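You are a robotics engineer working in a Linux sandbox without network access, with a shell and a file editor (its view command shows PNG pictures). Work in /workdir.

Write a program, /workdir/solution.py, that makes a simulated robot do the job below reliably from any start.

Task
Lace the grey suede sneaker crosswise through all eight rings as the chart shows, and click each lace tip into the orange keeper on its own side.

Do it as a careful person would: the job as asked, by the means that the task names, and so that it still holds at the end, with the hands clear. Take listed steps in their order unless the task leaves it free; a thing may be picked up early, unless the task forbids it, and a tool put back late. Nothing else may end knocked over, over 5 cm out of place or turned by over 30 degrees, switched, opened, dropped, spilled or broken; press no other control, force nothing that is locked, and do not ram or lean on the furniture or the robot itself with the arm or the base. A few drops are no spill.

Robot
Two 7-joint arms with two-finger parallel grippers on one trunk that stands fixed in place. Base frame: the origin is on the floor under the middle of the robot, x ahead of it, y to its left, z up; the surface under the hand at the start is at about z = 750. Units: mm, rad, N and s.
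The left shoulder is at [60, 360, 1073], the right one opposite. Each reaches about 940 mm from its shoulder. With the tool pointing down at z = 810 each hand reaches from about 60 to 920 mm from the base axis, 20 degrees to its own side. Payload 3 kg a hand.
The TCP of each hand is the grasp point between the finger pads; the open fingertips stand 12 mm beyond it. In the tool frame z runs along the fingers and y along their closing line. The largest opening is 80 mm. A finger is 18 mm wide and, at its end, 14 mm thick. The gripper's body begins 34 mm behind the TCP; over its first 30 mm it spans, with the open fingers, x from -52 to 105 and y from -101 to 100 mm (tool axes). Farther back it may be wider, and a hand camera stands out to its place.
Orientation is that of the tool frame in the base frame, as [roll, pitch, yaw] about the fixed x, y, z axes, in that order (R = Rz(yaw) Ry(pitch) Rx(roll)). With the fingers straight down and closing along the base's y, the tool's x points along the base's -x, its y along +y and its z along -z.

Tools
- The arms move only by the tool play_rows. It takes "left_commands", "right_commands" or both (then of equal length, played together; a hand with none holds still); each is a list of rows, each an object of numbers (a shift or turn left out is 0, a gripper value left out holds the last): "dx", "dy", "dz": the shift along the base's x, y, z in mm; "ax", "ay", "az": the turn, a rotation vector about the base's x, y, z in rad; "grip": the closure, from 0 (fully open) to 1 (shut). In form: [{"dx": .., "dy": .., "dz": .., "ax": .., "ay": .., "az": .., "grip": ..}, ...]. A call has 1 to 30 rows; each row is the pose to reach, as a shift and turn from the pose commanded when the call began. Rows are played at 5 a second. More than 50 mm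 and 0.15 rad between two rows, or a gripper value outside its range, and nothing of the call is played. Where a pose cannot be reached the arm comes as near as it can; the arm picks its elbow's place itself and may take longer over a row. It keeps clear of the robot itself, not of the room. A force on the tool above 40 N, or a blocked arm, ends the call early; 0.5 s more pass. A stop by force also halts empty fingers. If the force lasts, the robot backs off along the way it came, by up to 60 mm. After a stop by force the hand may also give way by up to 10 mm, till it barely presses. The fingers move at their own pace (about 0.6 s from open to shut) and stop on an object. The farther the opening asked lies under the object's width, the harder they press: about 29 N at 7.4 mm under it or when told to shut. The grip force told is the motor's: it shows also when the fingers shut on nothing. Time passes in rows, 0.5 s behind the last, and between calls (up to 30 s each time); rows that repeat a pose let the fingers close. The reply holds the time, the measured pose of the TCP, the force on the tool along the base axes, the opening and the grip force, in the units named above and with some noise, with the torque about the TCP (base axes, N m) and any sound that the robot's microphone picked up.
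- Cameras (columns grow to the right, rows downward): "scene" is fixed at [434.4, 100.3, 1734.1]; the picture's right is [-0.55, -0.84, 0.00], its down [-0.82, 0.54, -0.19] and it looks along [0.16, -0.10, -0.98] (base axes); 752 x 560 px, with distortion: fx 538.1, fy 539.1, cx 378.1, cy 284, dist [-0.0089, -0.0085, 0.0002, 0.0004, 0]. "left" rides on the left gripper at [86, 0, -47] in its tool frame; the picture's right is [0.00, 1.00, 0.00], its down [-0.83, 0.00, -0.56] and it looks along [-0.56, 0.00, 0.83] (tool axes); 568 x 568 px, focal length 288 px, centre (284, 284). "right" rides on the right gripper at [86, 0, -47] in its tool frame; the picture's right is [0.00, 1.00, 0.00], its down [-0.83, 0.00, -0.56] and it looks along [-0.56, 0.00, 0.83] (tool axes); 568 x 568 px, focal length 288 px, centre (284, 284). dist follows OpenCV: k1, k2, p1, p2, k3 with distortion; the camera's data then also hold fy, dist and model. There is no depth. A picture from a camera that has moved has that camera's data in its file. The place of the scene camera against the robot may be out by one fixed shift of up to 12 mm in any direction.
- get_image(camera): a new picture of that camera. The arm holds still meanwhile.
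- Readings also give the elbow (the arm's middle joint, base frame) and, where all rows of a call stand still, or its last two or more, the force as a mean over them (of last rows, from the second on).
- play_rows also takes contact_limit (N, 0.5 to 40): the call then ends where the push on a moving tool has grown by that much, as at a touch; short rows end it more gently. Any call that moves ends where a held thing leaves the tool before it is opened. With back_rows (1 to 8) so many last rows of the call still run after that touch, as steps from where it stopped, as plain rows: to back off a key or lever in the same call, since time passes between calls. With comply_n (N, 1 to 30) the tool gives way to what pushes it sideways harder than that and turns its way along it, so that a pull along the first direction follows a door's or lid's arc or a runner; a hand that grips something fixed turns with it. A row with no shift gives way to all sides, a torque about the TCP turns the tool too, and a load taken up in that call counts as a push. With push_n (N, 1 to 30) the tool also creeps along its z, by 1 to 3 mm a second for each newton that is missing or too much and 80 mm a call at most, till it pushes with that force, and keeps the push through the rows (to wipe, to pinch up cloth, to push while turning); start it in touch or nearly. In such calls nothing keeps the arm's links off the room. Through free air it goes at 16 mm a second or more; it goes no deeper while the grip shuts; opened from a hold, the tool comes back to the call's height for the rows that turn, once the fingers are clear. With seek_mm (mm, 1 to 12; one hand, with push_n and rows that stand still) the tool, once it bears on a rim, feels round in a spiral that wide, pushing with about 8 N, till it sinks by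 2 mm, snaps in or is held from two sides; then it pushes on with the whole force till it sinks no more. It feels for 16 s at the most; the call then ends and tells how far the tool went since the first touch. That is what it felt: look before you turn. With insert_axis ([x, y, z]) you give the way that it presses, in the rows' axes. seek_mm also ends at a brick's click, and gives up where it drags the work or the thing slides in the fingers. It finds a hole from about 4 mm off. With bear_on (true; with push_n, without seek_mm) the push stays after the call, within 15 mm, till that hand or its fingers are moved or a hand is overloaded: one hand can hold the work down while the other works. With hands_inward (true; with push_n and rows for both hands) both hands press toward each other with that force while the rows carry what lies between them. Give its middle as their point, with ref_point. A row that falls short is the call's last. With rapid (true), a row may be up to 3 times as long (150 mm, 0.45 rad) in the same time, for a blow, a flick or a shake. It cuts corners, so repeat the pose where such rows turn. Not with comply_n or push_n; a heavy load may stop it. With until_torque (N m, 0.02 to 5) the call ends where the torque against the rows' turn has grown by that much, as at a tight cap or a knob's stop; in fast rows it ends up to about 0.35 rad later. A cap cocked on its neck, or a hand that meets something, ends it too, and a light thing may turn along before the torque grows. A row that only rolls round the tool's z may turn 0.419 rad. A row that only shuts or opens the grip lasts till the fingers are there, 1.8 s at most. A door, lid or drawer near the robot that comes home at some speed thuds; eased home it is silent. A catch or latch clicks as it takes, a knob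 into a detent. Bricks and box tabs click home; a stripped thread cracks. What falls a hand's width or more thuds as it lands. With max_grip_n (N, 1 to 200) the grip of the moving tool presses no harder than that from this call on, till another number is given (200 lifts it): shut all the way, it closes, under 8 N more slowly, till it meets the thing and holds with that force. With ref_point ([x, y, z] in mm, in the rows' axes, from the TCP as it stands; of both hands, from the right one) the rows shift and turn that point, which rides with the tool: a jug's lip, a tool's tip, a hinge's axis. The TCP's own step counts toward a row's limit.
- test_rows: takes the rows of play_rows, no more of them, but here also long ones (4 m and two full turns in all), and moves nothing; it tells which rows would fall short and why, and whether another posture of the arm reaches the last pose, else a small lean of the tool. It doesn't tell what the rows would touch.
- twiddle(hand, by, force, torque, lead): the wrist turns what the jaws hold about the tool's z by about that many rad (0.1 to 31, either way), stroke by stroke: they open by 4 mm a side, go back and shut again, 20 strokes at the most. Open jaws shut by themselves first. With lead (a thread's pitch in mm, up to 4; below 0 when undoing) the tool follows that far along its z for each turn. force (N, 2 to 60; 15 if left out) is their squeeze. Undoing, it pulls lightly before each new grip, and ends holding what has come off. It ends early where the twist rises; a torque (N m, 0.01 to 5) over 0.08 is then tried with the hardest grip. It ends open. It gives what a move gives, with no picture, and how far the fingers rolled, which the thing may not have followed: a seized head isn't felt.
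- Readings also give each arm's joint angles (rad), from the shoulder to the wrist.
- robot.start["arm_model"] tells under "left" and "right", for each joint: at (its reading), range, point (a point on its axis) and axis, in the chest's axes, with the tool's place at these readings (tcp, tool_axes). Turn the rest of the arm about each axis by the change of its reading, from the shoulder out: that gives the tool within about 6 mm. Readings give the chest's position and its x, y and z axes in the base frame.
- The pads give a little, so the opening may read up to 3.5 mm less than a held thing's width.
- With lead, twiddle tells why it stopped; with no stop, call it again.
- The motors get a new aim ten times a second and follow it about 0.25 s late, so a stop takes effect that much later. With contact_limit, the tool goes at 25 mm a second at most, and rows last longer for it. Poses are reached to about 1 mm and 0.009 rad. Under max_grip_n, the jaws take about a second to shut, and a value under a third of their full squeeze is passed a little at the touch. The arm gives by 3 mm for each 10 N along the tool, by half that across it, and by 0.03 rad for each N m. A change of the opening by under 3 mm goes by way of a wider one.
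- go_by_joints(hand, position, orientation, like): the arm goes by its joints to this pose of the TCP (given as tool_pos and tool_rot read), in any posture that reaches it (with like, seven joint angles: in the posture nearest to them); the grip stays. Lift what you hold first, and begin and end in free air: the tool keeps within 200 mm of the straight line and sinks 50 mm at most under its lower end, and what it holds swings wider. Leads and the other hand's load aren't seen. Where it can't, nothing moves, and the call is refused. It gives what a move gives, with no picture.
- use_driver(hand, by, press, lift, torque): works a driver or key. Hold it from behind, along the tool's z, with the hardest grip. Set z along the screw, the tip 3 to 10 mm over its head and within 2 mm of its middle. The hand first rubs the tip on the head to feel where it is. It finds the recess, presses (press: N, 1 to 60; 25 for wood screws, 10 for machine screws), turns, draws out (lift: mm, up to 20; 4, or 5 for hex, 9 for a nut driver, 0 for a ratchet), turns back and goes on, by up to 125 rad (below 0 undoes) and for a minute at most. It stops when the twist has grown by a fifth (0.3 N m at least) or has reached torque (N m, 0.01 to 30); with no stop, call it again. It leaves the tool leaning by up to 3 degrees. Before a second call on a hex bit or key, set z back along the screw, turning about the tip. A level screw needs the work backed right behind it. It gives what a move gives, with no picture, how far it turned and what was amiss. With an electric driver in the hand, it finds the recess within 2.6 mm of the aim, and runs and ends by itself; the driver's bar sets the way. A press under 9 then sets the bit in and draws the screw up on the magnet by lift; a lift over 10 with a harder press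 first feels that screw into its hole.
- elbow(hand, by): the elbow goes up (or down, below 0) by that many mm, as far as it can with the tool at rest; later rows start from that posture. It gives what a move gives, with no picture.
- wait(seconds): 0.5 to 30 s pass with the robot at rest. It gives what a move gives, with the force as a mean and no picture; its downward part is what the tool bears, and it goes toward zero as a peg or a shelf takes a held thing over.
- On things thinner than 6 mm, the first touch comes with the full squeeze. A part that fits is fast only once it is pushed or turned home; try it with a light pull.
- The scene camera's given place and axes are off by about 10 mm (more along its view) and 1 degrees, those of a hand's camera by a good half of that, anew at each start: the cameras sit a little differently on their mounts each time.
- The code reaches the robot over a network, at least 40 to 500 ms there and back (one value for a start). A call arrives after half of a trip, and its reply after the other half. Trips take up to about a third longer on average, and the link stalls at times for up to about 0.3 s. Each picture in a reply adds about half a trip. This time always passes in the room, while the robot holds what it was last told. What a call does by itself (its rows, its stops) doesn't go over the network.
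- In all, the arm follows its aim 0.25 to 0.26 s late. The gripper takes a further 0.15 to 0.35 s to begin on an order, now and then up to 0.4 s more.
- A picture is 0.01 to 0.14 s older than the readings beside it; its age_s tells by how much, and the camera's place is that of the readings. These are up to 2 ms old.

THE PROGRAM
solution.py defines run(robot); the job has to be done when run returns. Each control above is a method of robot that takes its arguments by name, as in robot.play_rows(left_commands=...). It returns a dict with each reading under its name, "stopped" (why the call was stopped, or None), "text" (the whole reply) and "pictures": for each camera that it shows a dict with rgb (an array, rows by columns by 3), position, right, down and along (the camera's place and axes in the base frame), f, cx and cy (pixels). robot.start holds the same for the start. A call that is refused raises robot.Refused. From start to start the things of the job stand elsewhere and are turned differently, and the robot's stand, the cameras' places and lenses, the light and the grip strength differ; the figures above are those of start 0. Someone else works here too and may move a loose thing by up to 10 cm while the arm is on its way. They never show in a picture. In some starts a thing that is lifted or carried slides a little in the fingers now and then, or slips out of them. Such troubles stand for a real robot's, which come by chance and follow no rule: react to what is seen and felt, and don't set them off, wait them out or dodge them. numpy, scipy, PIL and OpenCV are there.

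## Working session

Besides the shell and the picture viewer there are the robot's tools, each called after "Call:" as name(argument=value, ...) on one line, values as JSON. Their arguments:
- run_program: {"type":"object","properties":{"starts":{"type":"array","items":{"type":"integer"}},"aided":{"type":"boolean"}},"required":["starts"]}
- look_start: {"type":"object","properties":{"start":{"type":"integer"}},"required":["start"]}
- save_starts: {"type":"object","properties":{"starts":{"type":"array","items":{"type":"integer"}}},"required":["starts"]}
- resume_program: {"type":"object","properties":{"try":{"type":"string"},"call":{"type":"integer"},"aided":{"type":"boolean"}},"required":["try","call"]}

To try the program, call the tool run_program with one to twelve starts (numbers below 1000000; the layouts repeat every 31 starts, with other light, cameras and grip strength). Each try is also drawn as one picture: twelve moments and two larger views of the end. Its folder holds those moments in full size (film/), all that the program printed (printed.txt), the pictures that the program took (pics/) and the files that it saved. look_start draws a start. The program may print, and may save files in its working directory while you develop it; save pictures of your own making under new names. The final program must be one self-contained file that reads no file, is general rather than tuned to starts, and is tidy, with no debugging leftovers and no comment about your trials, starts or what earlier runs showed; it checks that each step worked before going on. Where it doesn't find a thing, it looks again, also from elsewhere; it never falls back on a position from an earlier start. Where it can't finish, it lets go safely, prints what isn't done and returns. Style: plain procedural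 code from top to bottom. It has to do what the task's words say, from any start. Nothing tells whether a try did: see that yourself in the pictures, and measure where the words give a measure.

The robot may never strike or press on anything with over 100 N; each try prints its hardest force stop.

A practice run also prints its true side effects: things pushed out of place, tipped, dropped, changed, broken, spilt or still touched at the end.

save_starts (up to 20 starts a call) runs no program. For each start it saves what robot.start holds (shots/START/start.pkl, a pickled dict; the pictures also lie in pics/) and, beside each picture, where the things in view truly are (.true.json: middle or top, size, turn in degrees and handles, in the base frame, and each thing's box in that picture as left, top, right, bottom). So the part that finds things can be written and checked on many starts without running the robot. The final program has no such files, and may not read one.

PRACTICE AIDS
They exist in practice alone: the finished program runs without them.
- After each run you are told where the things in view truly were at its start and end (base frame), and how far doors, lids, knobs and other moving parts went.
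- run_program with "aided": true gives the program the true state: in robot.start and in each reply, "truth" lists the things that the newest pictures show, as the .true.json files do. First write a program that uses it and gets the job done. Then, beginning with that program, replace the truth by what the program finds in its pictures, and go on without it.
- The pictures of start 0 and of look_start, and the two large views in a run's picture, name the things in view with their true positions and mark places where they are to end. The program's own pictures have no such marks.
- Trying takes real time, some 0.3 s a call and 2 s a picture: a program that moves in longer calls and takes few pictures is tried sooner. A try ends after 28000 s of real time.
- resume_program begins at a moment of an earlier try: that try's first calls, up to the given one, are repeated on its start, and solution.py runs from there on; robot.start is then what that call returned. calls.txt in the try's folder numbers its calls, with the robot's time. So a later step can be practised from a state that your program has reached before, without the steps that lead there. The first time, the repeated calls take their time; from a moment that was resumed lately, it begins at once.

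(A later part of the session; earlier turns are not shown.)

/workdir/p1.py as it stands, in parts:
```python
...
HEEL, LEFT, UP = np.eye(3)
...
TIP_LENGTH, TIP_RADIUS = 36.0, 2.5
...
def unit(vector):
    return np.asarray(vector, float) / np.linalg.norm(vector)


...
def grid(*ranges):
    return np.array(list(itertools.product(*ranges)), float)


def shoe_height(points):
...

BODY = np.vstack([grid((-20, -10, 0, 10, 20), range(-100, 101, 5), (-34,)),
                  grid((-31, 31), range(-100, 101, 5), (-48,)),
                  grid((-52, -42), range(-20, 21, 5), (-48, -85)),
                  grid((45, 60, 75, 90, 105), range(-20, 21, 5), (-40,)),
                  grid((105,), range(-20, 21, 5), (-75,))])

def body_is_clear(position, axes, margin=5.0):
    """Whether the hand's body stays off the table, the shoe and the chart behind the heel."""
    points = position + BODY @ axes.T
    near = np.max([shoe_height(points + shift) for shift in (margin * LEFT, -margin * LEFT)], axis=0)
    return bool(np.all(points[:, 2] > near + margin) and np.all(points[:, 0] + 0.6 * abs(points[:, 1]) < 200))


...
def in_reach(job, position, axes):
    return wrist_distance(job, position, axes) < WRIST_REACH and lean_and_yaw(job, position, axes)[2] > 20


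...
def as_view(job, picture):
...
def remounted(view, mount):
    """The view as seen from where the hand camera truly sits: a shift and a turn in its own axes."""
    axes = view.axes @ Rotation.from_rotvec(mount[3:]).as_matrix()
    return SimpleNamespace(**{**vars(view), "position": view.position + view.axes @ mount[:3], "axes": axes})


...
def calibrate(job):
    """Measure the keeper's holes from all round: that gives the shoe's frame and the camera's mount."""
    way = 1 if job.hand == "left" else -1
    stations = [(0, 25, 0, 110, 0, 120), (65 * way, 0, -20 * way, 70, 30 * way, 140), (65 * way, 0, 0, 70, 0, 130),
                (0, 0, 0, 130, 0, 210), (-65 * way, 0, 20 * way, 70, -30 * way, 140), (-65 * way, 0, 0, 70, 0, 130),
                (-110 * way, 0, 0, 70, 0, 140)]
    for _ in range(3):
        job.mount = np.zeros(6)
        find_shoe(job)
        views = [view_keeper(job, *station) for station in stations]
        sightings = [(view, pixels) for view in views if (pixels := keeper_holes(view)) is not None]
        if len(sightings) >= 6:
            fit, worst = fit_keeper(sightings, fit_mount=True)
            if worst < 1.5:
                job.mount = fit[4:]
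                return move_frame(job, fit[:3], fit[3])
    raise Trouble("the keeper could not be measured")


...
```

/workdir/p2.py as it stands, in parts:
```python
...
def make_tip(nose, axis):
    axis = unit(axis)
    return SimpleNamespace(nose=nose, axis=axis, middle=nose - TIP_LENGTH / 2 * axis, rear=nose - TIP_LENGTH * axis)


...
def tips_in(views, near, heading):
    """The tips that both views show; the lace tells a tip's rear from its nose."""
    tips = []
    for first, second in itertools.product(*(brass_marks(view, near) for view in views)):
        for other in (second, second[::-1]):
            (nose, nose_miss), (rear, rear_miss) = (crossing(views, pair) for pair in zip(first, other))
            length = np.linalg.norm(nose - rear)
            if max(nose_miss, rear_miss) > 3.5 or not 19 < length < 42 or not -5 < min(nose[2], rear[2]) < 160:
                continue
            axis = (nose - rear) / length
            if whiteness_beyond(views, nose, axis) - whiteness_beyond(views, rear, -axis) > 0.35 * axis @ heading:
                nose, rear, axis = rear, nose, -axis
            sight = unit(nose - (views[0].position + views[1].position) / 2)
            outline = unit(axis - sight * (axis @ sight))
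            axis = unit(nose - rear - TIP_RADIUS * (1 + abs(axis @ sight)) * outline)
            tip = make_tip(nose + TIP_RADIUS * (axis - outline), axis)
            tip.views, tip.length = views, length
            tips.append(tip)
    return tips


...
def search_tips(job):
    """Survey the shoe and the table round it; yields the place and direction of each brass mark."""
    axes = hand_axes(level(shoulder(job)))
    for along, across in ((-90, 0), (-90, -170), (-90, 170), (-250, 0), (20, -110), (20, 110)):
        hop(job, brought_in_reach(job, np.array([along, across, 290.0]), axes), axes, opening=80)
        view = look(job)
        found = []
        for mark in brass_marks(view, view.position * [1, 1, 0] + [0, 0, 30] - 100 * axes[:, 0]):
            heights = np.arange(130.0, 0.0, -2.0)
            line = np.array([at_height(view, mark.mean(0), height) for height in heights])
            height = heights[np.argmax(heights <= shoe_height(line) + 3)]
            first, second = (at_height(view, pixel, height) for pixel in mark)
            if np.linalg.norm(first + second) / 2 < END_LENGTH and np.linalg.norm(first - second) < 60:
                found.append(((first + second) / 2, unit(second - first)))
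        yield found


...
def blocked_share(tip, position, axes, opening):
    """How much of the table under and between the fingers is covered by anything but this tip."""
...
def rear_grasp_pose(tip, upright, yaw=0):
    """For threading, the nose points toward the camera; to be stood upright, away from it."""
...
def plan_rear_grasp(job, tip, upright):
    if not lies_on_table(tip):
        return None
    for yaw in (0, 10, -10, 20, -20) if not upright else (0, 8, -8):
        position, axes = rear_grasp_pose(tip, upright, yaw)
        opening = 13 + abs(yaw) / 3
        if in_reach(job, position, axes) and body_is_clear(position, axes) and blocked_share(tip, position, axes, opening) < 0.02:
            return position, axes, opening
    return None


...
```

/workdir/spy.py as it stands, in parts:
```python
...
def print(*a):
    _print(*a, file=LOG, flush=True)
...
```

View /workdir/tmp/a.png

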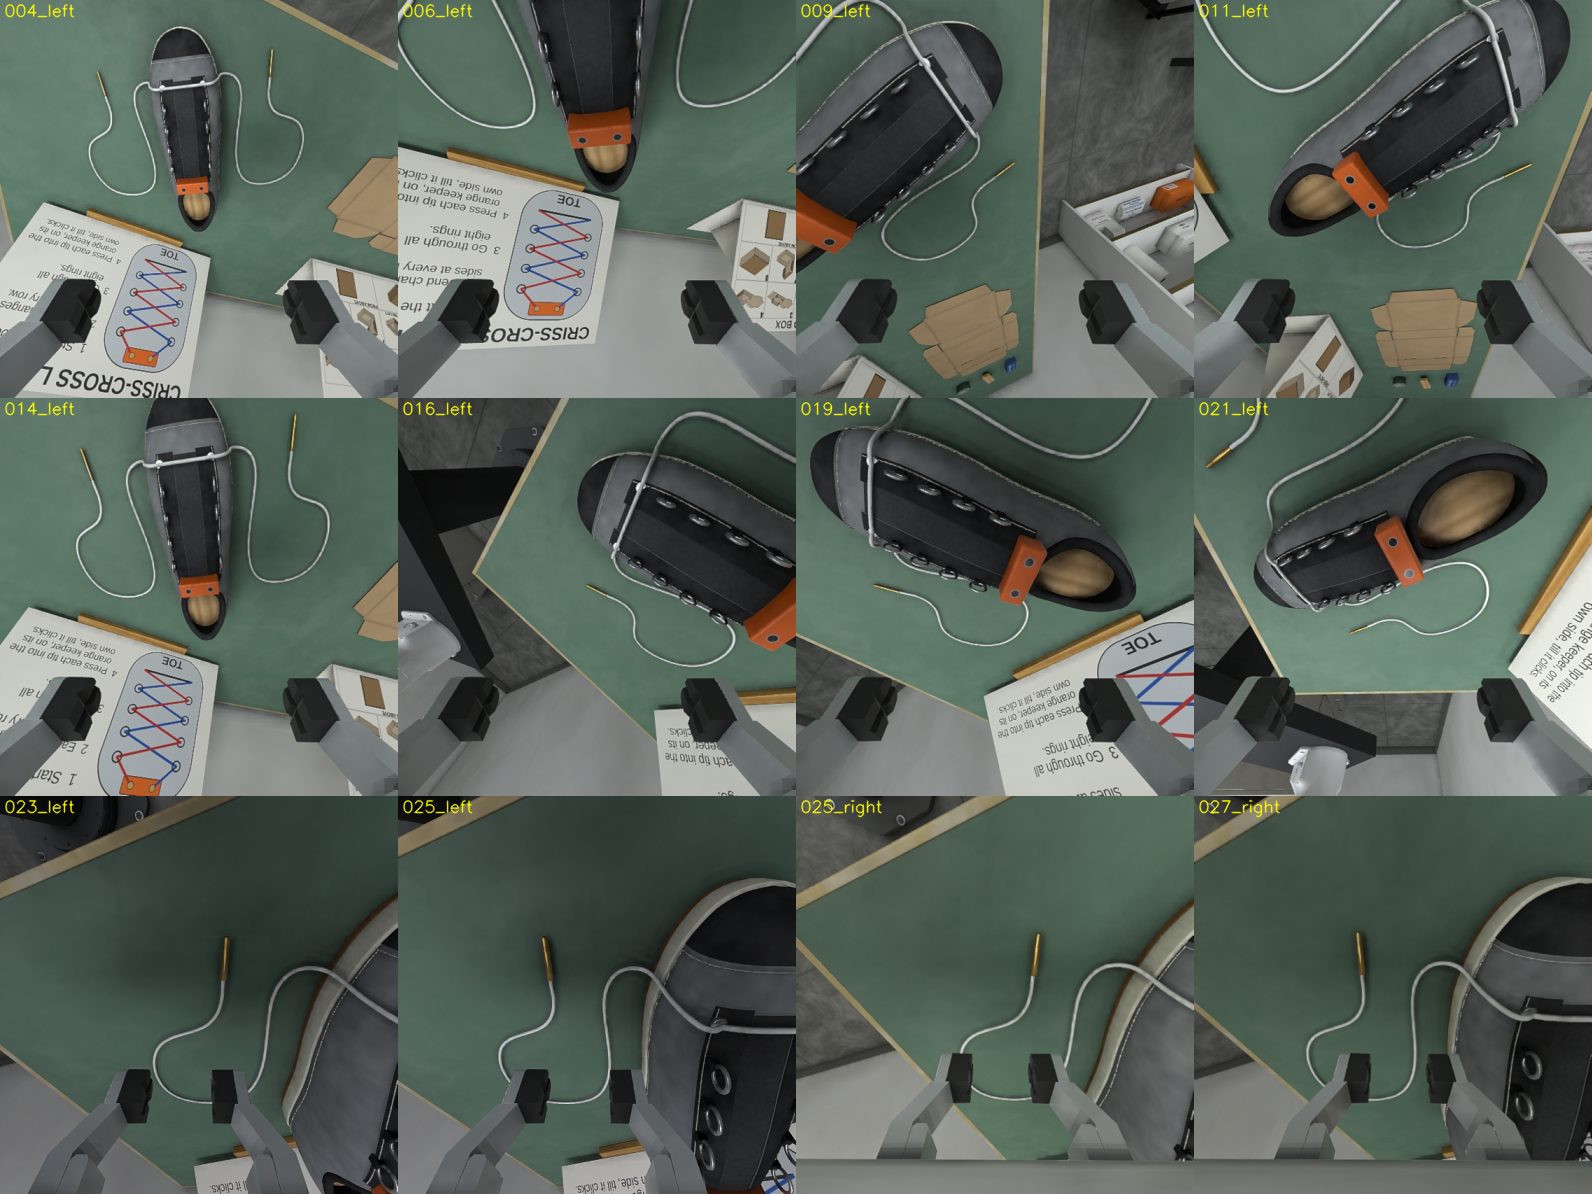

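```bash
cd /workdir && python - <<'EOF'
import re
s=open('p1.py').read()
s=s.replace("(65 * way, 0, -20 * way, 70, 30 * way, 140)","(65 * way, 0, 20 * way, 70, -40 * way, 140)").replace("(-65 * way, 0, 20 * way, 70, -30 * way, 140)","(-65 * way, 0, -20 * way, 70, 40 * way, 140)")
open('p1.py','w').write(s)
s=open('p2.py').read()
a=s.index("            sight = unit(nose - (views[0]"); b=s.index("            tip.views, tip.length")
s=s[:a]+'''            slant = abs(unit(rear - (views[0].position + views[1].position) / 2) @ axis)
            length -= TIP_RADIUS * slant / max(np.sqrt(1 - slant ** 2), 0.5)
            tip = make_tip(nose - np.clip(length - TIP_LENGTH, -2, 2) / 2 * axis, axis)
'''+s[b:]
open('p2.py','w').write(s)
EOF
cat > off.py <<'EOF'
"""offline helpers: load the program and the pictures of a run"""
import json,glob,ast,sys,cv2,numpy as np
exec(open('/workdir/p1.py').read()+open('/workdir/p2.py').read())
np.set_printoptions(precision=1,suppress=True,linewidth=200)
def states(run):
    return {int(l.split(' ',1)[0]):ast.literal_eval(l.split(' ',1)[1].replace('np.True_','True').replace('np.False_','False')) for l in open(f'{run}/states.txt')}
def job_at(run,n):
    st=states(run); st=st[max(k for k in st if k<=n)]
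    tp=lambda t: None if t is None else make_tip(np.array(t[0]),np.array(t[1]))
    job=SimpleNamespace(hand=st['hand'],held=tp(st['held']),**{k:np.array(st[k]) for k in('shoulder','origin','axes','mount')})
    job.ends={s:SimpleNamespace(**{k:(tp(v) if k=='tip' else v) for k,v in e.items()}) for s,e in st['ends'].items()}
    return job
def pic_file(run,n):
    ns=[int(l.split()[0]) for l in open(f'{run}/log.txt') if ' PIC ' in l[:10]]
    fs=sorted(f for f in glob.glob(f'{run}/pics/*.png') if not f.split('/')[-1].startswith('000'))
    return fs[ns.index(n)]
def view_at(run,n):
    job=job_at(run,n-1); f=pic_file(run,n); p=json.load(open(f[:-3]+'json')); p['rgb']=cv2.imread(f)[:,:,::-1]
    v=remounted(as_view(job,p),job.mount); v.rgb=p['rgb']; return v
EOF
python - <<'EOF'
from off import *
for run,ns in(('runs/009_start0',(19,21)),('runs/009_start25',(20,22))):
    job=job_at(run,ns[1]); views=[view_at(run,n) for n in ns]
    t=tips_in(views,np.array([-140,-135,2.5]),-HEEL)[0]; print(t.nose,t.axis*100,t.length)
    for yaw in(0,10,-10,20,-20,25,-25,30,-30):
        p,a=rear_grasp_pose(t,False,yaw); pts=p+BODY@a.T
        print(yaw,in_reach(job,p,a),body_is_clear(p,a),body_is_clear(p,a,2),'%.1f'%(pts[:,2]-shoe_height(pts)).min(),'%.3f'%blocked_share(t,p,a,13+abs(yaw)/3))
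EOF
```

```text
[-156.6 -135.6    2.8] [-100.    -0.3    0.1] 35.62239170149694
0 True False False -22.9 0.000
10 True False False -18.4 0.000
-10 True False False -23.4 0.000
20 True False False -10.5 0.000
-20 True False False -22.4 0.000
25 True False False -5.0 0.000
-25 True False False -23.5 0.000
30 True False False 2.2 0.000
-30 True False False -23.9 0.000
[-156.7 -135.3    1.4] [-100.    -0.8    1.2] 35.82280345843916
0 True False False -23.0 0.000
10 True False False -18.4 0.000
-10 True False False -23.9 0.000
20 True False False -10.5 0.000
-20 True False False -22.7 0.000
25 True False False -5.0 0.000
-25 False False False -23.7 0.000
30 True False False 2.1 0.000
-30 False False False -24.3 0.000
```

```bash
cd /workdir && python - <<'EOF'
s=open('p1.py').read()
s=s.replace("BODY = np.vstack([grid((-20, -10, 0, 10, 20), range(-100, 101, 5), (-34,)),\n                  grid((-31, 31), range(-100, 101, 5), (-48,)),",
"BODY = np.vstack([grid((-8, 0, 8), range(-100, 101, 5), (-34,)),\n                  grid((-18, 18), range(-90, 91, 5), (-34,)),\n                  grid((-26, 26), range(-100, 101, 5), (-46,)),")
s=s.replace('''    near = np.max([shoe_height(points + shift) for shift in (margin * LEFT, -margin * LEFT)], axis=0)
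    return bool(np.all(points[:, 2] > near + margin) and''','''    near = np.max([shoe_height(points + shift) for shift in (margin * LEFT, -margin * LEFT)], axis=0)
    return bool(np.all(points[:, 2] > near + margin / 2) and''').replace("def body_is_clear(position, axes, margin=5.0)","def body_is_clear(position, axes, margin=2.0)")
open('p1.py','w').write(s)
s=open('p2.py').read()
s=s.replace("(0, 10, -10, 20, -20) if not","(0, 10, -10, 18, -18, 24, -24, 30, -30) if not")
open('p2.py','w').write(s)
EOF
python - <<'EOF'
from off import *
for run,ns in(('runs/009_start0',(19,21)),):
    job=job_at(run,ns[1]); views=[view_at(run,n) for n in ns]
    t=tips_in(views,np.array([-140,-135,2.5]),-HEEL)[0]; print(t.nose,t.axis*100,t.length)
    for yaw in(18,20,24,30):
        p,a=rear_grasp_pose(t,False,yaw); pts=p+BODY@a.T
        print(yaw,in_reach(job,p,a),body_is_clear(p,a),'%.1f'%(pts[:,2]-shoe_height(pts)).min(),'%.3f'%blocked_share(t,p,a,13+abs(yaw)/3))
EOF
cat p1.py p2.py x1.py spy.py > solution.py
```

```text
[-156.6 -135.6    2.8] [-100.    -0.3    0.1] 35.62239170149694
18 True False -4.1 0.000
20 True False -2.3 0.000
24 True False 1.5 0.000
30 True True 8.2 0.000
```

Call:
run_program(starts=[0,7,21,25], aided=true)

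```text
start 0: the program ran to its end; ended at 128 s after 73 calls; force stops 1, the hardest at 40 N; side effects: grey shoe is still touched; picture: runs/010_start0/film.png
truly, at the start (base frame, mm): white shoelace middle [752.0, 16.0, 757.0]; brass lace tip middle [714.0, 116.0, 753.0], turned -153.0 degrees; white shoelace middle [534.0, -96.0, 757.0]; brass lace tip middle [474.0, -7.0, 753.0], turned -153.0 degrees; grey suede sneaker middle [639.0, -31.0, 812.0], turned -153.0 degrees; lacing chart middle [812.0, -266.0, 892.0], turned -125.0 degrees
truly, at the end (base frame, mm): white shoelace middle [734.0, 1.0, 757.0]; brass lace tip middle [714.0, 116.0, 753.0], turned -153.0 degrees; white shoelace middle [454.0, -60.0, 758.0]; brass lace tip middle [421.0, -75.0, 753.0], turned -58.0 degrees; grey suede sneaker middle [603.0, -73.0, 812.0], turned -130.0 degrees; lacing chart middle [812.0, -266.0, 892.0], turned -125.0 degrees
truly, parts that move: brown card box lid flap turns from 90 (shut) to 0 (open) degrees: 0 at the start, 0 to 0 on the way, 0 at the end
axes[:, 0] > 0.7 else TRAVEL_HEIGHT)
        ^^^^^^^^^^^^^^^^^^^^^^^^^^^^^^^^^^^^^^^^^^^^^^^^^^^^^^^^^^^^^^^^^^^^^^^^^^^^^^^^^^^^^^^^^^^^^^^^^^^^^^^^^^^^^^^^^^^^^^^^^^^^^^^^^^^^^^^^
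  File "solution.py", line 203, in hop
    travel(job, *stops, opening=opening)
    ~~~~~~^^^^^^^^^^^^^^^^^^^^^^^^^^^^^^
  File "solution.py", line 177, in travel
    raise Trouble(f"the arm was stopped: {stopped}")
<run_path>.Trouble: the arm was stopped: stopped in row 10 (left hand): the force on the tool passed its limit at 40 N (the readings are from after the stop); the commanded pose is now the measured one

calls 73 cpu 1

start 7: the program ran to its end; ended at 36 s after 26 calls; force stops 1, the hardest at 40 N; side effects: none; picture: runs/010_start7/film.png
truly, at the start (base frame, mm): white shoelace middle [712.0, -110.0, 757.0]; brass lace tip middle [637.0, -34.0, 753.0], turned -129.0 degrees; white shoelace middle [559.0, -302.0, 757.0]; brass lace tip middle [468.0, -245.0, 753.0], turned -129.0 degrees; grey suede sneaker middle [628.0, -200.0, 812.0], turned -129.0 degrees
truly, at the end (base frame, mm): white shoelace middle [712.0, -110.0, 757.0]; brass lace tip middle [637.0, -34.0, 753.0], turned -129.0 degrees; white shoelace middle [559.0, -300.0, 757.0]; brass lace tip middle [462.0, -253.0, 753.0], turned -97.0 degrees; grey suede sneaker middle [628.0, -200.0, 812.0], turned -129.0 degrees; lacing chart middle [875.0, -382.0, 892.0], turned -147.0 degrees
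Traceback (most recent call last):
  File "solution.py", line 917, in run
    try: main(Spy(robot))
         ~~~~^^^^^^^^^^^^
  File "solution.py", line 828, in main
    grip_tip(job, tip, *plan_rear_grasp(job, tip, False))
    ~~~~~~~~^^^^^^^^^^^^^^^^^^^^^^^^^^^^^^^^^^^^^^^^^^^^^
  File "solution.py", line 915, in grip_tip
    _grip_tip(job, *a, **k); print('   HELD', job.held.nose, (job.held.axis * 100).round())
    ~~~~~~~~~^^^^^^^^^^^^^^
  File "solution.py", line 640, in grip_tip
    raise Trouble("the fingers missed the tip")
<run_path>.Trouble: the fingers missed the tip

calls 26 cpu 1

start 21: the program ran to its end; ended at 144 s after 72 calls; force stops 1, the hardest at 40 N; side effects: grey shoe is still touched; picture: runs/010_start21/film.png
truly, at the start (base frame, mm): white shoelace middle [787.0, 132.0, 757.0]; brass lace tip middle [691.0, 179.0, 753.0], turned -110.0 degrees; white shoelace middle [705.0, -99.0, 757.0]; brass lace tip middle [600.0, -75.0, 753.0], turned -110.0 degrees; grey suede sneaker middle [737.0, 20.0, 812.0], turned -110.0 degrees; lacing chart middle [926.0, -256.0, 892.0], turned -142.0 degrees
truly, at the end (base frame, mm): white shoelace middle [784.0, 113.0, 757.0]; brass lace tip middle [691.0, 179.0, 753.0], turned -110.0 degrees; white shoelace middle [615.0, -124.0, 759.0]; brass lace tip middle [613.0, -160.0, 756.0], turned -13.0 degrees; grey suede sneaker middle [738.0, -27.0, 812.0], turned -90.0 degrees; lacing chart middle [926.0, -256.0, 892.0], turned -142.0 degrees
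truly, parts that move: brown card box lid flap turns from 90 (shut) to 0 (open) degrees: 0 at the start, 0 to 0 on the way, 0 at the end
axes[:, 0] > 0.7 else TRAVEL_HEIGHT)
        ^^^^^^^^^^^^^^^^^^^^^^^^^^^^^^^^^^^^^^^^^^^^^^^^^^^^^^^^^^^^^^^^^^^^^^^^^^^^^^^^^^^^^^^^^^^^^^^^^^^^^^^^^^^^^^^^^^^^^^^^^^^^^^^^^^^^^^^^
  File "solution.py", line 203, in hop
    travel(job, *stops, opening=opening)
    ~~~~~~^^^^^^^^^^^^^^^^^^^^^^^^^^^^^^
  File "solution.py", line 177, in travel
    raise Trouble(f"the arm was stopped: {stopped}")
<run_path>.Trouble: the arm was stopped: stopped in row 30 (left hand): the force on the tool passed its limit at 40 N (the readings are from after the stop); the commanded pose is now the measured one

calls 72 cpu 1

start 25: the program ran to its end; ended at 160 s after 73 calls; force stops 1, the hardest at 40 N; side effects: grey shoe is still touched; picture: runs/010_start25/film.png
truly, at the start (base frame, mm): white shoelace middle [807.0, -174.0, 757.0]; brass lace tip middle [777.0, -71.0, 753.0], turned -157.0 degrees; white shoelace middle [581.0, -270.0, 757.0]; brass lace tip middle [528.0, -177.0, 753.0], turned -157.0 degrees; grey suede sneaker middle [690.0, -213.0, 812.0], turned -157.0 degrees
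truly, at the end (base frame, mm): white shoelace middle [781.0, -194.0, 757.0]; brass lace tip middle [777.0, -71.0, 753.0], turned -157.0 degrees; white shoelace middle [506.0, -239.0, 759.0]; brass lace tip middle [475.0, -242.0, 756.0], turned -57.0 degrees; grey suede sneaker middle [644.0, -271.0, 812.0], turned -126.0 degrees
xes[:, 0] > 0.7 else TRAVEL_HEIGHT)
        ^^^^^^^^^^^^^^^^^^^^^^^^^^^^^^^^^^^^^^^^^^^^^^^^^^^^^^^^^^^^^^^^^^^^^^^^^^^^^^^^^^^^^^^^^^^^^^^^^^^^^^^^^^^^^^^^^^^^^^^^^^^^^^^^^^^^^^^^
  File "solution.py", line 203, in hop
    travel(job, *stops, opening=opening)
    ~~~~~~^^^^^^^^^^^^^^^^^^^^^^^^^^^^^^
  File "solution.py", line 177, in travel
    raise Trouble(f"the arm was stopped: {stopped}")
<run_path>.Trouble: the arm was stopped: stopped in row 11 (right hand): the force on the tool passed its limit at 40 N (the readings are from after the stop); the commanded pose is now the measured one

calls 73 cpu 1
```

```bash
cd /workdir && sed -n '19,200p' runs/010_start0/log.txt | cut -c1-210 | grep -v "^  File\|^    " | head -120; sed -n '22,32p' runs/010_start7/log.txt | cut -c1-250
```

```text
18 t26 tips_near<find_tip<find_tip p [-115.8 -165.4  100.4] az 180 F [-0.1  0.5 -0.2] w 29.7 q7 -0.14  
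19 PIC tips_near<find_tip<find_tip [([-140.0, 134.0, 3.0], 90), ([-140.0, -136.0, 3.0], 90)]
20 t28 tips_near<find_tip<find_tip p [-116.  -106.7   99.2] az 180 F [-0.   0.4 -0.9] w 29.7 q7 -0.24  
21 PIC tips_near<find_tip<find_tip [([-140.0, 134.0, 3.0], 90), ([-140.0, -136.0, 3.0], 90)]
   TIP -1 rings 0 nose [-157.1 -135.1    2.9] mid [-139.1 -135.1    2.8] axis [-100.   -0.    1.] len 35.3
22 t30 grip_tip<grip_tip p [-120.5 -131.7   26.9] az -150 F [-0.  -0.7  0.5] w 22.7 q7 0.32  
23 t31 settle<settle<grip_tip p [-121.1 -135.6   25.5] az -150 F [-0.6 -0.   0. ] w 22.7 q7 0.33  
   settled [ 0.5 -0.7 -0.2] [-0.2 -0.1  0.2]
24 t33 grip_tip<grip_tip p [-121.1 -134.6   12.5] az -150 F [-2.6 -0.5  3.7] w 22.8 q7 0.33  
25 t34 set_opening<grip_tip<grip_tip p [-120.9 -134.4   12.5] az -150 F [-1.2  0.6  2.5] w 4.2 q7 0.33  
   HELD [36.5  0.   9.6] [100.   0.  -1.]
26 t36  p [-120.6 -136.8  137.5] az -150 F [ 0.7  0.8 -1.3] w 4.2 q7 0.26  
27 PIC  [([-140.0, 134.0, 3.0], 90), ([-140.0, -148.0, 128.0], 91)]
hold (np.float64(2.1248204611886248), np.float64(-0.31411764705882356))
28 t43 draw_slack p [-121.9 -132.1  284.5] az -150 F [ 1.   0.5 -0.3] w 4.2 q7 0.19  
29 t49 draw_slack p [-118.6 -130.2  433.3] az -150 F [0.5 0.3 0.2] w 4.2 q7 0.17  
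30 t56 draw_slack p [-121.2 -124.4  580.5] az -150 F [-0.1  0.2 -0.5] w 4.2 q7 0.18  
31 t57 draw_slack p [-121.5 -126.   597. ] az -150 F [-0.4  0.5  0.4] w 4.2 q7 0.19  
None
   dist 530.7 None
32 t59  p [-119.8 -126.7  601.9] az -150 F [-0.9 -0.1  0. ] w 4.2 q7 0.19  
   dist 535.7 None
33 t60  p [-119.5 -127.3  609.4] az -150 F [ 0.2 -0.3  0.1] w 4.2 q7 0.20  
   dist 543.2 None
34 t62  p [-120.6 -128.5  614.9] az -150 F [-0.3 -0.3  0.5] w 4.2 q7 0.20  
   dist 548.8 None
35 t64  p [-120.7 -129.6  620.9] az -150 F [-0.  -0.1 -0.2] w 4.2 q7 0.20  
   dist 554.9 None
36 t66  p [-119.3 -131.3  626.9] az -150 F [ 0.5  0.1 -0.7] w 4.2 q7 0.21  
   dist 561.1 None
37 t68  p [-119.4 -131.1  632.2] az -150 F [-0.1  0.3  0.4] w 4.2 q7 0.21  
   dist 566.3 None
38 t69  p [-120.7 -133.4  639.2] az -150 F [ 0.4 -0.2 -0.6] w 4.2 q7 0.21  
   dist 573.6 None
39 t71  p [-119.8 -134.2  644.1] az -150 F [ 0.3 -0.3 -0.1] w 4.2 q7 0.22  
   dist 578.5 None
40 t73  p [-120.5 -135.2  648.4] az -150 F [-0.2  0.1  0.6] w 4.2 q7 0.21  
   dist 582.9 None
41 t74  p [-121.2 -135.6  649.5] az -150 F [ 0.4 -0.6  0.5] w 4.2 q7 0.21  
   dist 584.1 None
42 t75  p [-122.5 -138.1  651.3] az -150 F [-0.6  0.5  0.7] w 4.2 q7 0.21  
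   dist 586.3 None
43 t76  p [-123.9 -138.4  652.2] az -150 F [ 0.3  0.4 -0.7] w 4.2 q7 0.21  
   dist 587.3 None
44 t78  p [-125.2 -139.   653.6] az -150 F [ 0.1 -1.4 -0.7] w 4.2 q7 0.21  
   dist 588.8 None
45 t79  p [-126.2 -139.8  655. ] az -150 F [ 1.   0.3 -1.4] w 4.2 q7 0.21  
   dist 590.3 None
46 t80  p [-128.2 -141.6  657.3] az -150 F [-0.3  0.1 -0.2] w 4.2 q7 0.21  
   dist 592.9 None
47 t82  p [-129.9 -141.6  658.9] az -149 F [-0.6  0.3  0.2] w 4.2 q7 0.22  
   dist 594.5 None
48 t84  p [-131.8 -143.5  661.8] az -149 F [ 0.5 -0.7 -0.4] w 4.2 q7 0.22  
   dist 597.7 None
49 t85  p [-132.1 -145.4  664. ] az -149 F [-0.5  0.1 -1.9] w 4.2 q7 0.22  
   dist 600.2 None
50 t86  p [-134.1 -146.4  666.1] az -149 F [ 0.4  1.5 -3.1] w 4.2 q7 0.22  
   dist 602.5 None
51 t88  p [-134.6 -148.1  667.8] az -149 F [ 0.4  0.9 -4.2] w 4.2 q7 0.22  
   dist 604.5 None
52 t89  p [-135.5 -148.5  669.2] az -149 F [ 1.8  1.1 -4.4] w 4.2 q7 0.22  
   dist 606.0 None
53 t91  p [-138.2 -150.6  673. ] az -149 F [-1.1  0.9 -4.9] w 4.2 q7 0.22  
   dist 610.1 None
54 t92  p [-139.4 -151.4  674.3] az -149 F [ 1.   0.6 -5.2] w 4.2 q7 0.22  
   dist 611.6 None
55 t94  p [-140.7 -154.1  677.5] az -149 F [ 0.9  0.1 -5.5] w 4.2 q7 0.22  
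   dist 615.3 None
56 t95  p [-141.9 -155.   678.9] az -149 F [ 1.3 -0.  -4.8] w 4.2 q7 0.22  
   dist 616.9 None
57 t97  p [-142.2 -155.6  681. ] az -149 F [ 0.8  0.7 -6.7] w 4.2 q7 0.22  
   dist 619.1 None
58 t98  p [-145.1 -156.2  683.5] az -149 F [ 0.1  0.8 -5.4] w 4.2 q7 0.22  
   dist 621.7 None
59 t100  p [-145.9 -156.9  685.1] az -149 F [ 0.3  0.2 -5.4] w 4.2 q7 0.22  
   dist 623.4 None
60 t101  p [-146.9 -158.8  686.2] az -149 F [ 1.   0.9 -6.1] w 4.2 q7 0.22  
   dist 625.0 None
61 t102  p [-149.2 -159.5  688. ] az -149 F [ 0.8  1.3 -5.4] w 4.2 q7 0.22  
   dist 626.9
62 PIC  [([-140.0, 134.0, 3.0], 90), ([-168.0, -171.0, 680.0], 97)]
63 t109 lay_down p [-110.1 -168.4  253.6] az -101 F [ 0.5 -0.4  0.6] w 4.2 q7 1.10  
64 t113 lay_down p [-101.1 -185.2   27. ] az -90 F [ 0.4  0.2 -0.6] w 4.2 q7 1.36  
65 t114 lay_down p [-100.1 -189.6   14.5] az -90 F [ 0.6 -0.8  0.9] w 4.2 q7 1.37  
66 t115 set_opening<release<lay_down p [-100.1 -189.6   14.5] az -90 F [-0.7 -0.4  0. ] w 14.1 q7 1.37  
67 t117 lay_down p [-100.3 -189.8   44.5] az -90 F [ 0.4 -0.1  0.2] w 14.1 q7 1.36  
68 t118 tips_near<find_tip<find_tip p [ -71.6 -182.9   99.5] az -89 F [-0.8 -0.6  0.2] w 14.1 q7 1.37  
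69 PIC tips_near<find_tip<find_tip [([-140.0, 134.0, 3.0], 90), ([-104.0, -214.0, 3.0], 90)]
70 t120 tips_near<find_tip<find_tip p [-129.8 -180.9  101.1] az -90 F [-0.8  0.3 -1.2] w 14.1 q7 1.33  
71 PIC tips_near<find_tip<find_tip [([-140.0, 134.0, 3.0], 90), ([-104.0, -214.0, 3.0], 90)]
   TIP -1 rings 0 nose [-100.3 -232.2    4.1] mid [-101.8 -214.2    4. ] axis [   9. -100.    1.] len 34.9
72 t125 grip_tip<grip_tip p [-106.6 -197.1  164.5] az 128 F [0.9 0.1 0.4] w 13.0 q7 -1.28  
73 t128 grip_tip<grip_tip p [-104.2 -195.    41.7] az 95 F [ 1.  -0.9 -0.2] w 13.0 q7 -1.80 stopped in row 10 (left hand): the force on the tool passed its limit at 40 N (the readings are from after the stop); 
Traceback (most recent call last):
<run_path>.Trouble: the arm was stopped: stopped in row 10 (left hand): the force on the tool passed its limit at 40 N (the readings are from after the stop); the commanded pose is now the measured one

21 t30 tips_near<find_tip<find_tip p [-115.2 -106.5  101.9] az 180 F [-0.  -0.1  0.6] w 29.8 q7 1.00  
22 PIC tips_near<find_tip<find_tip [([-140.0, 135.0, 3.0], 90), ([-140.0, -135.0, 3.0], 90)]
   TIP -1 rings 0 nose [-157.5 -134.9    2.9] mid [-139.5 -134.8    2.7] axis [-100.   -0.    1.] len 35.4
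23 t33 grip_tip<grip_tip p [-122.4 -133.4   24.6] az -150 F [ 0.  -0.2 -0.1] w 23.0 q7 0.58  
24 t34 settle<settle<grip_tip p [-121.7 -134.4   25.6] az -150 F [-0.4 -0.  -0.7] w 23.0 q7 0.55  
   settled [ 0.3  0.3 -0.1] [ 0.1  0.4 -0.2]
25 t35 grip_tip<grip_tip p [-121.7 -134.9   12.7] az -150 F [-1.9 -1.6  6.2] w 22.7 q7 0.57  
26 t36 set_opening<grip_tip<grip_tip p [-121.6 -134.8   12.8] az -150 F [ 1.2 -0.2  1.3] w 16.1 q7 0.57 stopped in row 1 (right hand): the force on the tool passed its limit at 40 N (the readings are from after the stop); the commanded pose is now th
Traceback (most recent call last):
  File "solution.py", line 917, in run
    try: main(Spy(robot))
```

View /workdir/runs/010_start0/film.png

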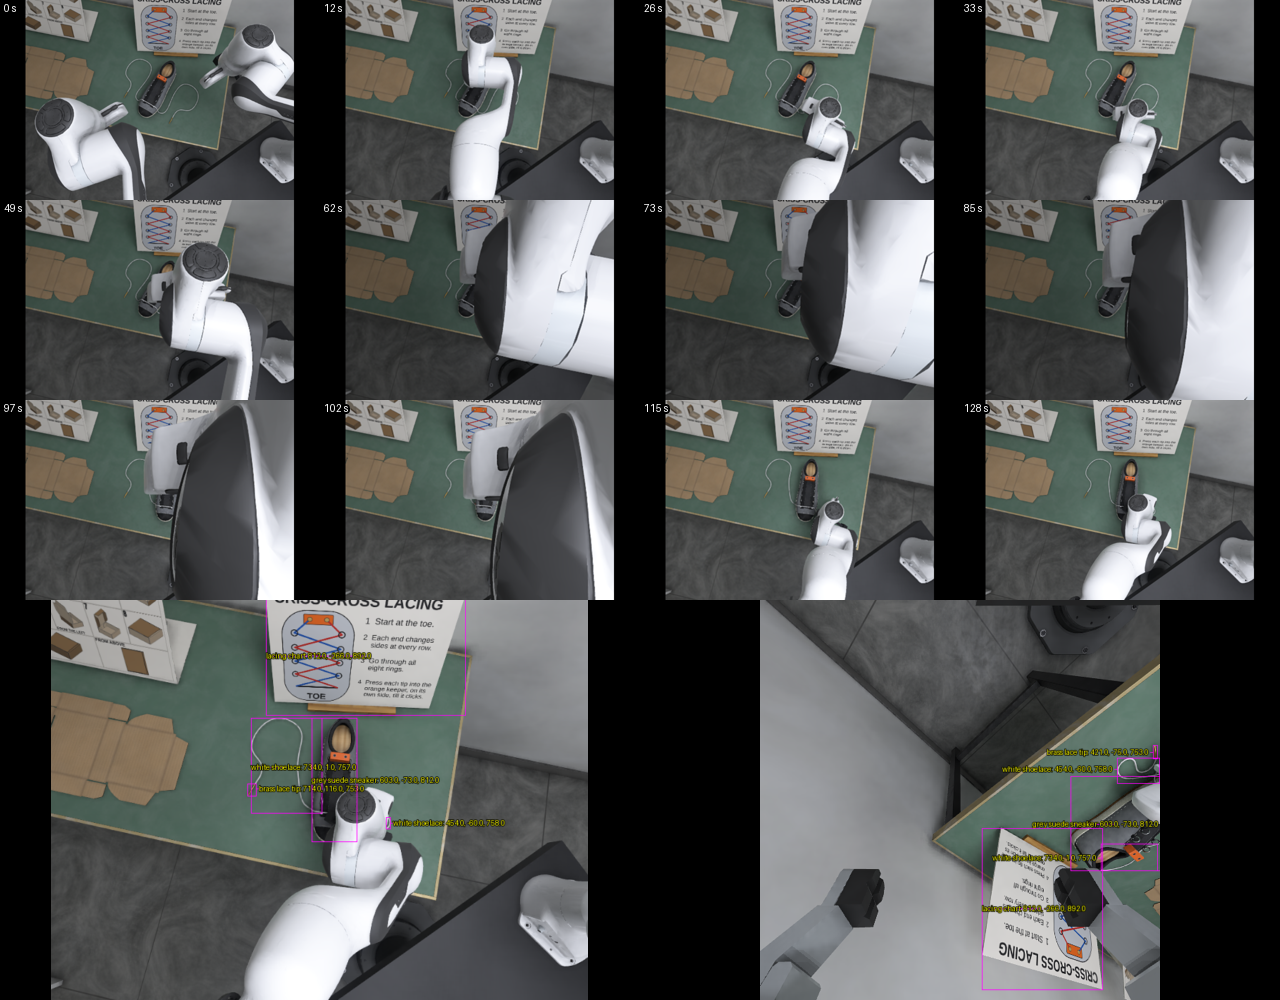

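```bash
cd /workdir && for s in 21 25; do grep -A1 -B3 "^hold" runs/010_start$s/log.txt | cut -c1-150; grep -A1 "dist 59\|dist 60" runs/010_start$s/log.txt | grep -v "^--" | paste - - | cut -c1-120; done; python - <<'EOF'
from off import *
ims=[]
for s in(0,21,25):
    run=f'runs/010_start{s}'; L=open(run+'/log.txt').read().split('\n'); n=int(L[[i for i,l in enumerate(L) if l.startswith('hold')][0]-1].split()[0])
    v=view_at(run,n); im=v.rgb[290:460,220:350,::-1]; im=(255*(im/255)**0.6).astype(np.uint8)
    ims.append(cv2.resize(im,None,fx=4,fy=4,interpolation=cv2.INTER_CUBIC))
cv2.imwrite('tmp/a.png',np.hstack(ims))
EOF
```

```text
   HELD [35.4  0.  10. ] [100.   0.  -1.]
26 t45  p [-121.6 -134.   137.9] az -150 F [ 0.6 -0.5 -0.1] w 4.2 q7 0.87  
27 PIC  [([-139.0, 136.0, 3.0], 90), ([-139.0, -144.0, 129.0], 90)]
hold (np.float64(0.5907591651245915), np.float64(-1.6030405405405406))
28 t52 draw_slack p [-123.1 -132.2  285.5] az -150 F [ 0.  0. -1.] w 4.2 q7 0.86  
   dist 591.6 None	46 t94  p [-134.1 -134.4  660.3] az -147 F [-0.3 -0.5 -0.6] w 4.2 q7 0.86  
   dist 595.0 None	47 t96  p [-135.2 -134.9  661.8] az -147 F [-0.1  0.4 -0.2] w 4.2 q7 0.86  
   dist 596.6 None	48 t97  p [-137.4 -135.4  662.9] az -147 F [ 0.3 -0.6  0.4] w 4.2 q7 0.87  
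   dist 597.8 None	49 t99  p [-138.3 -135.3  664.6] az -147 F [-0.3  1.1 -2. ] w 4.2 q7 0.87  
   dist 599.4 None	50 t100  p [-139.6 -135.1  665.8] az -147 F [-0.1  1.5 -3.2] w 4.2 q7 0.87  
   dist 600.6 None	51 t102  p [-141.1 -135.6  667.2] az -147 F [ 0.5  0.7 -5.1] w 4.2 q7 0.87  
   dist 602.1 None	52 t103  p [-142.4 -135.5  668.1] az -147 F [-1.1  1.  -6.3] w 4.2 q7 0.87  
   dist 603.0 None	53 t105  p [-144.5 -135.4  670. ] az -147 F [ 0.6  1.1 -4.2] w 4.2 q7 0.87  
   dist 604.9 None	54 t106  p [-145.3 -135.7  671.4] az -147 F [ 0.8 -0.4 -5.1] w 4.2 q7 0.87  
   dist 606.3 None	55 t108  p [-147.4 -135.8  673.4] az -147 F [ 0.7  0.6 -5.3] w 4.2 q7 0.87  
   dist 608.4 None	56 t109  p [-148.9 -135.9  675. ] az -147 F [ 0.4  0.4 -6.4] w 4.2 q7 0.87  
   HELD [35.9  0.  11.3] [100.   0.   0.]
26 t48  p [-121.2 -134.   139.6] az -150 F [0.4 0.9 0.7] w 4.1 q7 1.02  
27 PIC  [([-140.0, 136.0, 3.0], 90), ([-139.0, -144.0, 130.0], 91)]
hold (np.float64(1.6501594359865224), np.float64(-1.1879391100702577))
28 t55 draw_slack p [-120.7 -130.9  284.5] az -150 F [0.2 1.  0.3] w 4.1 q7 0.96  
   dist 590.5 None	42 t92  p [-120.2 -136.7  663.1] az -150 F [-0.1  0.8 -0.2] w 4.1 q7 0.98  
   dist 596.1 None	43 t94  p [-120.4 -138.1  667.8] az -150 F [-0.2  0.3 -2.8] w 4.1 q7 0.99  
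   dist 601.0 None	44 t96  p [-119.8 -138.9  673.9] az -150 F [ 0.7  1.  -5.3] w 4.1 q7 0.99  
   dist 607.1 None	45 t98  p [-120.1 -140.1  678.9] az -150 F [-0.2 -0.5 -5.8] w 4.1 q7 0.99  
```

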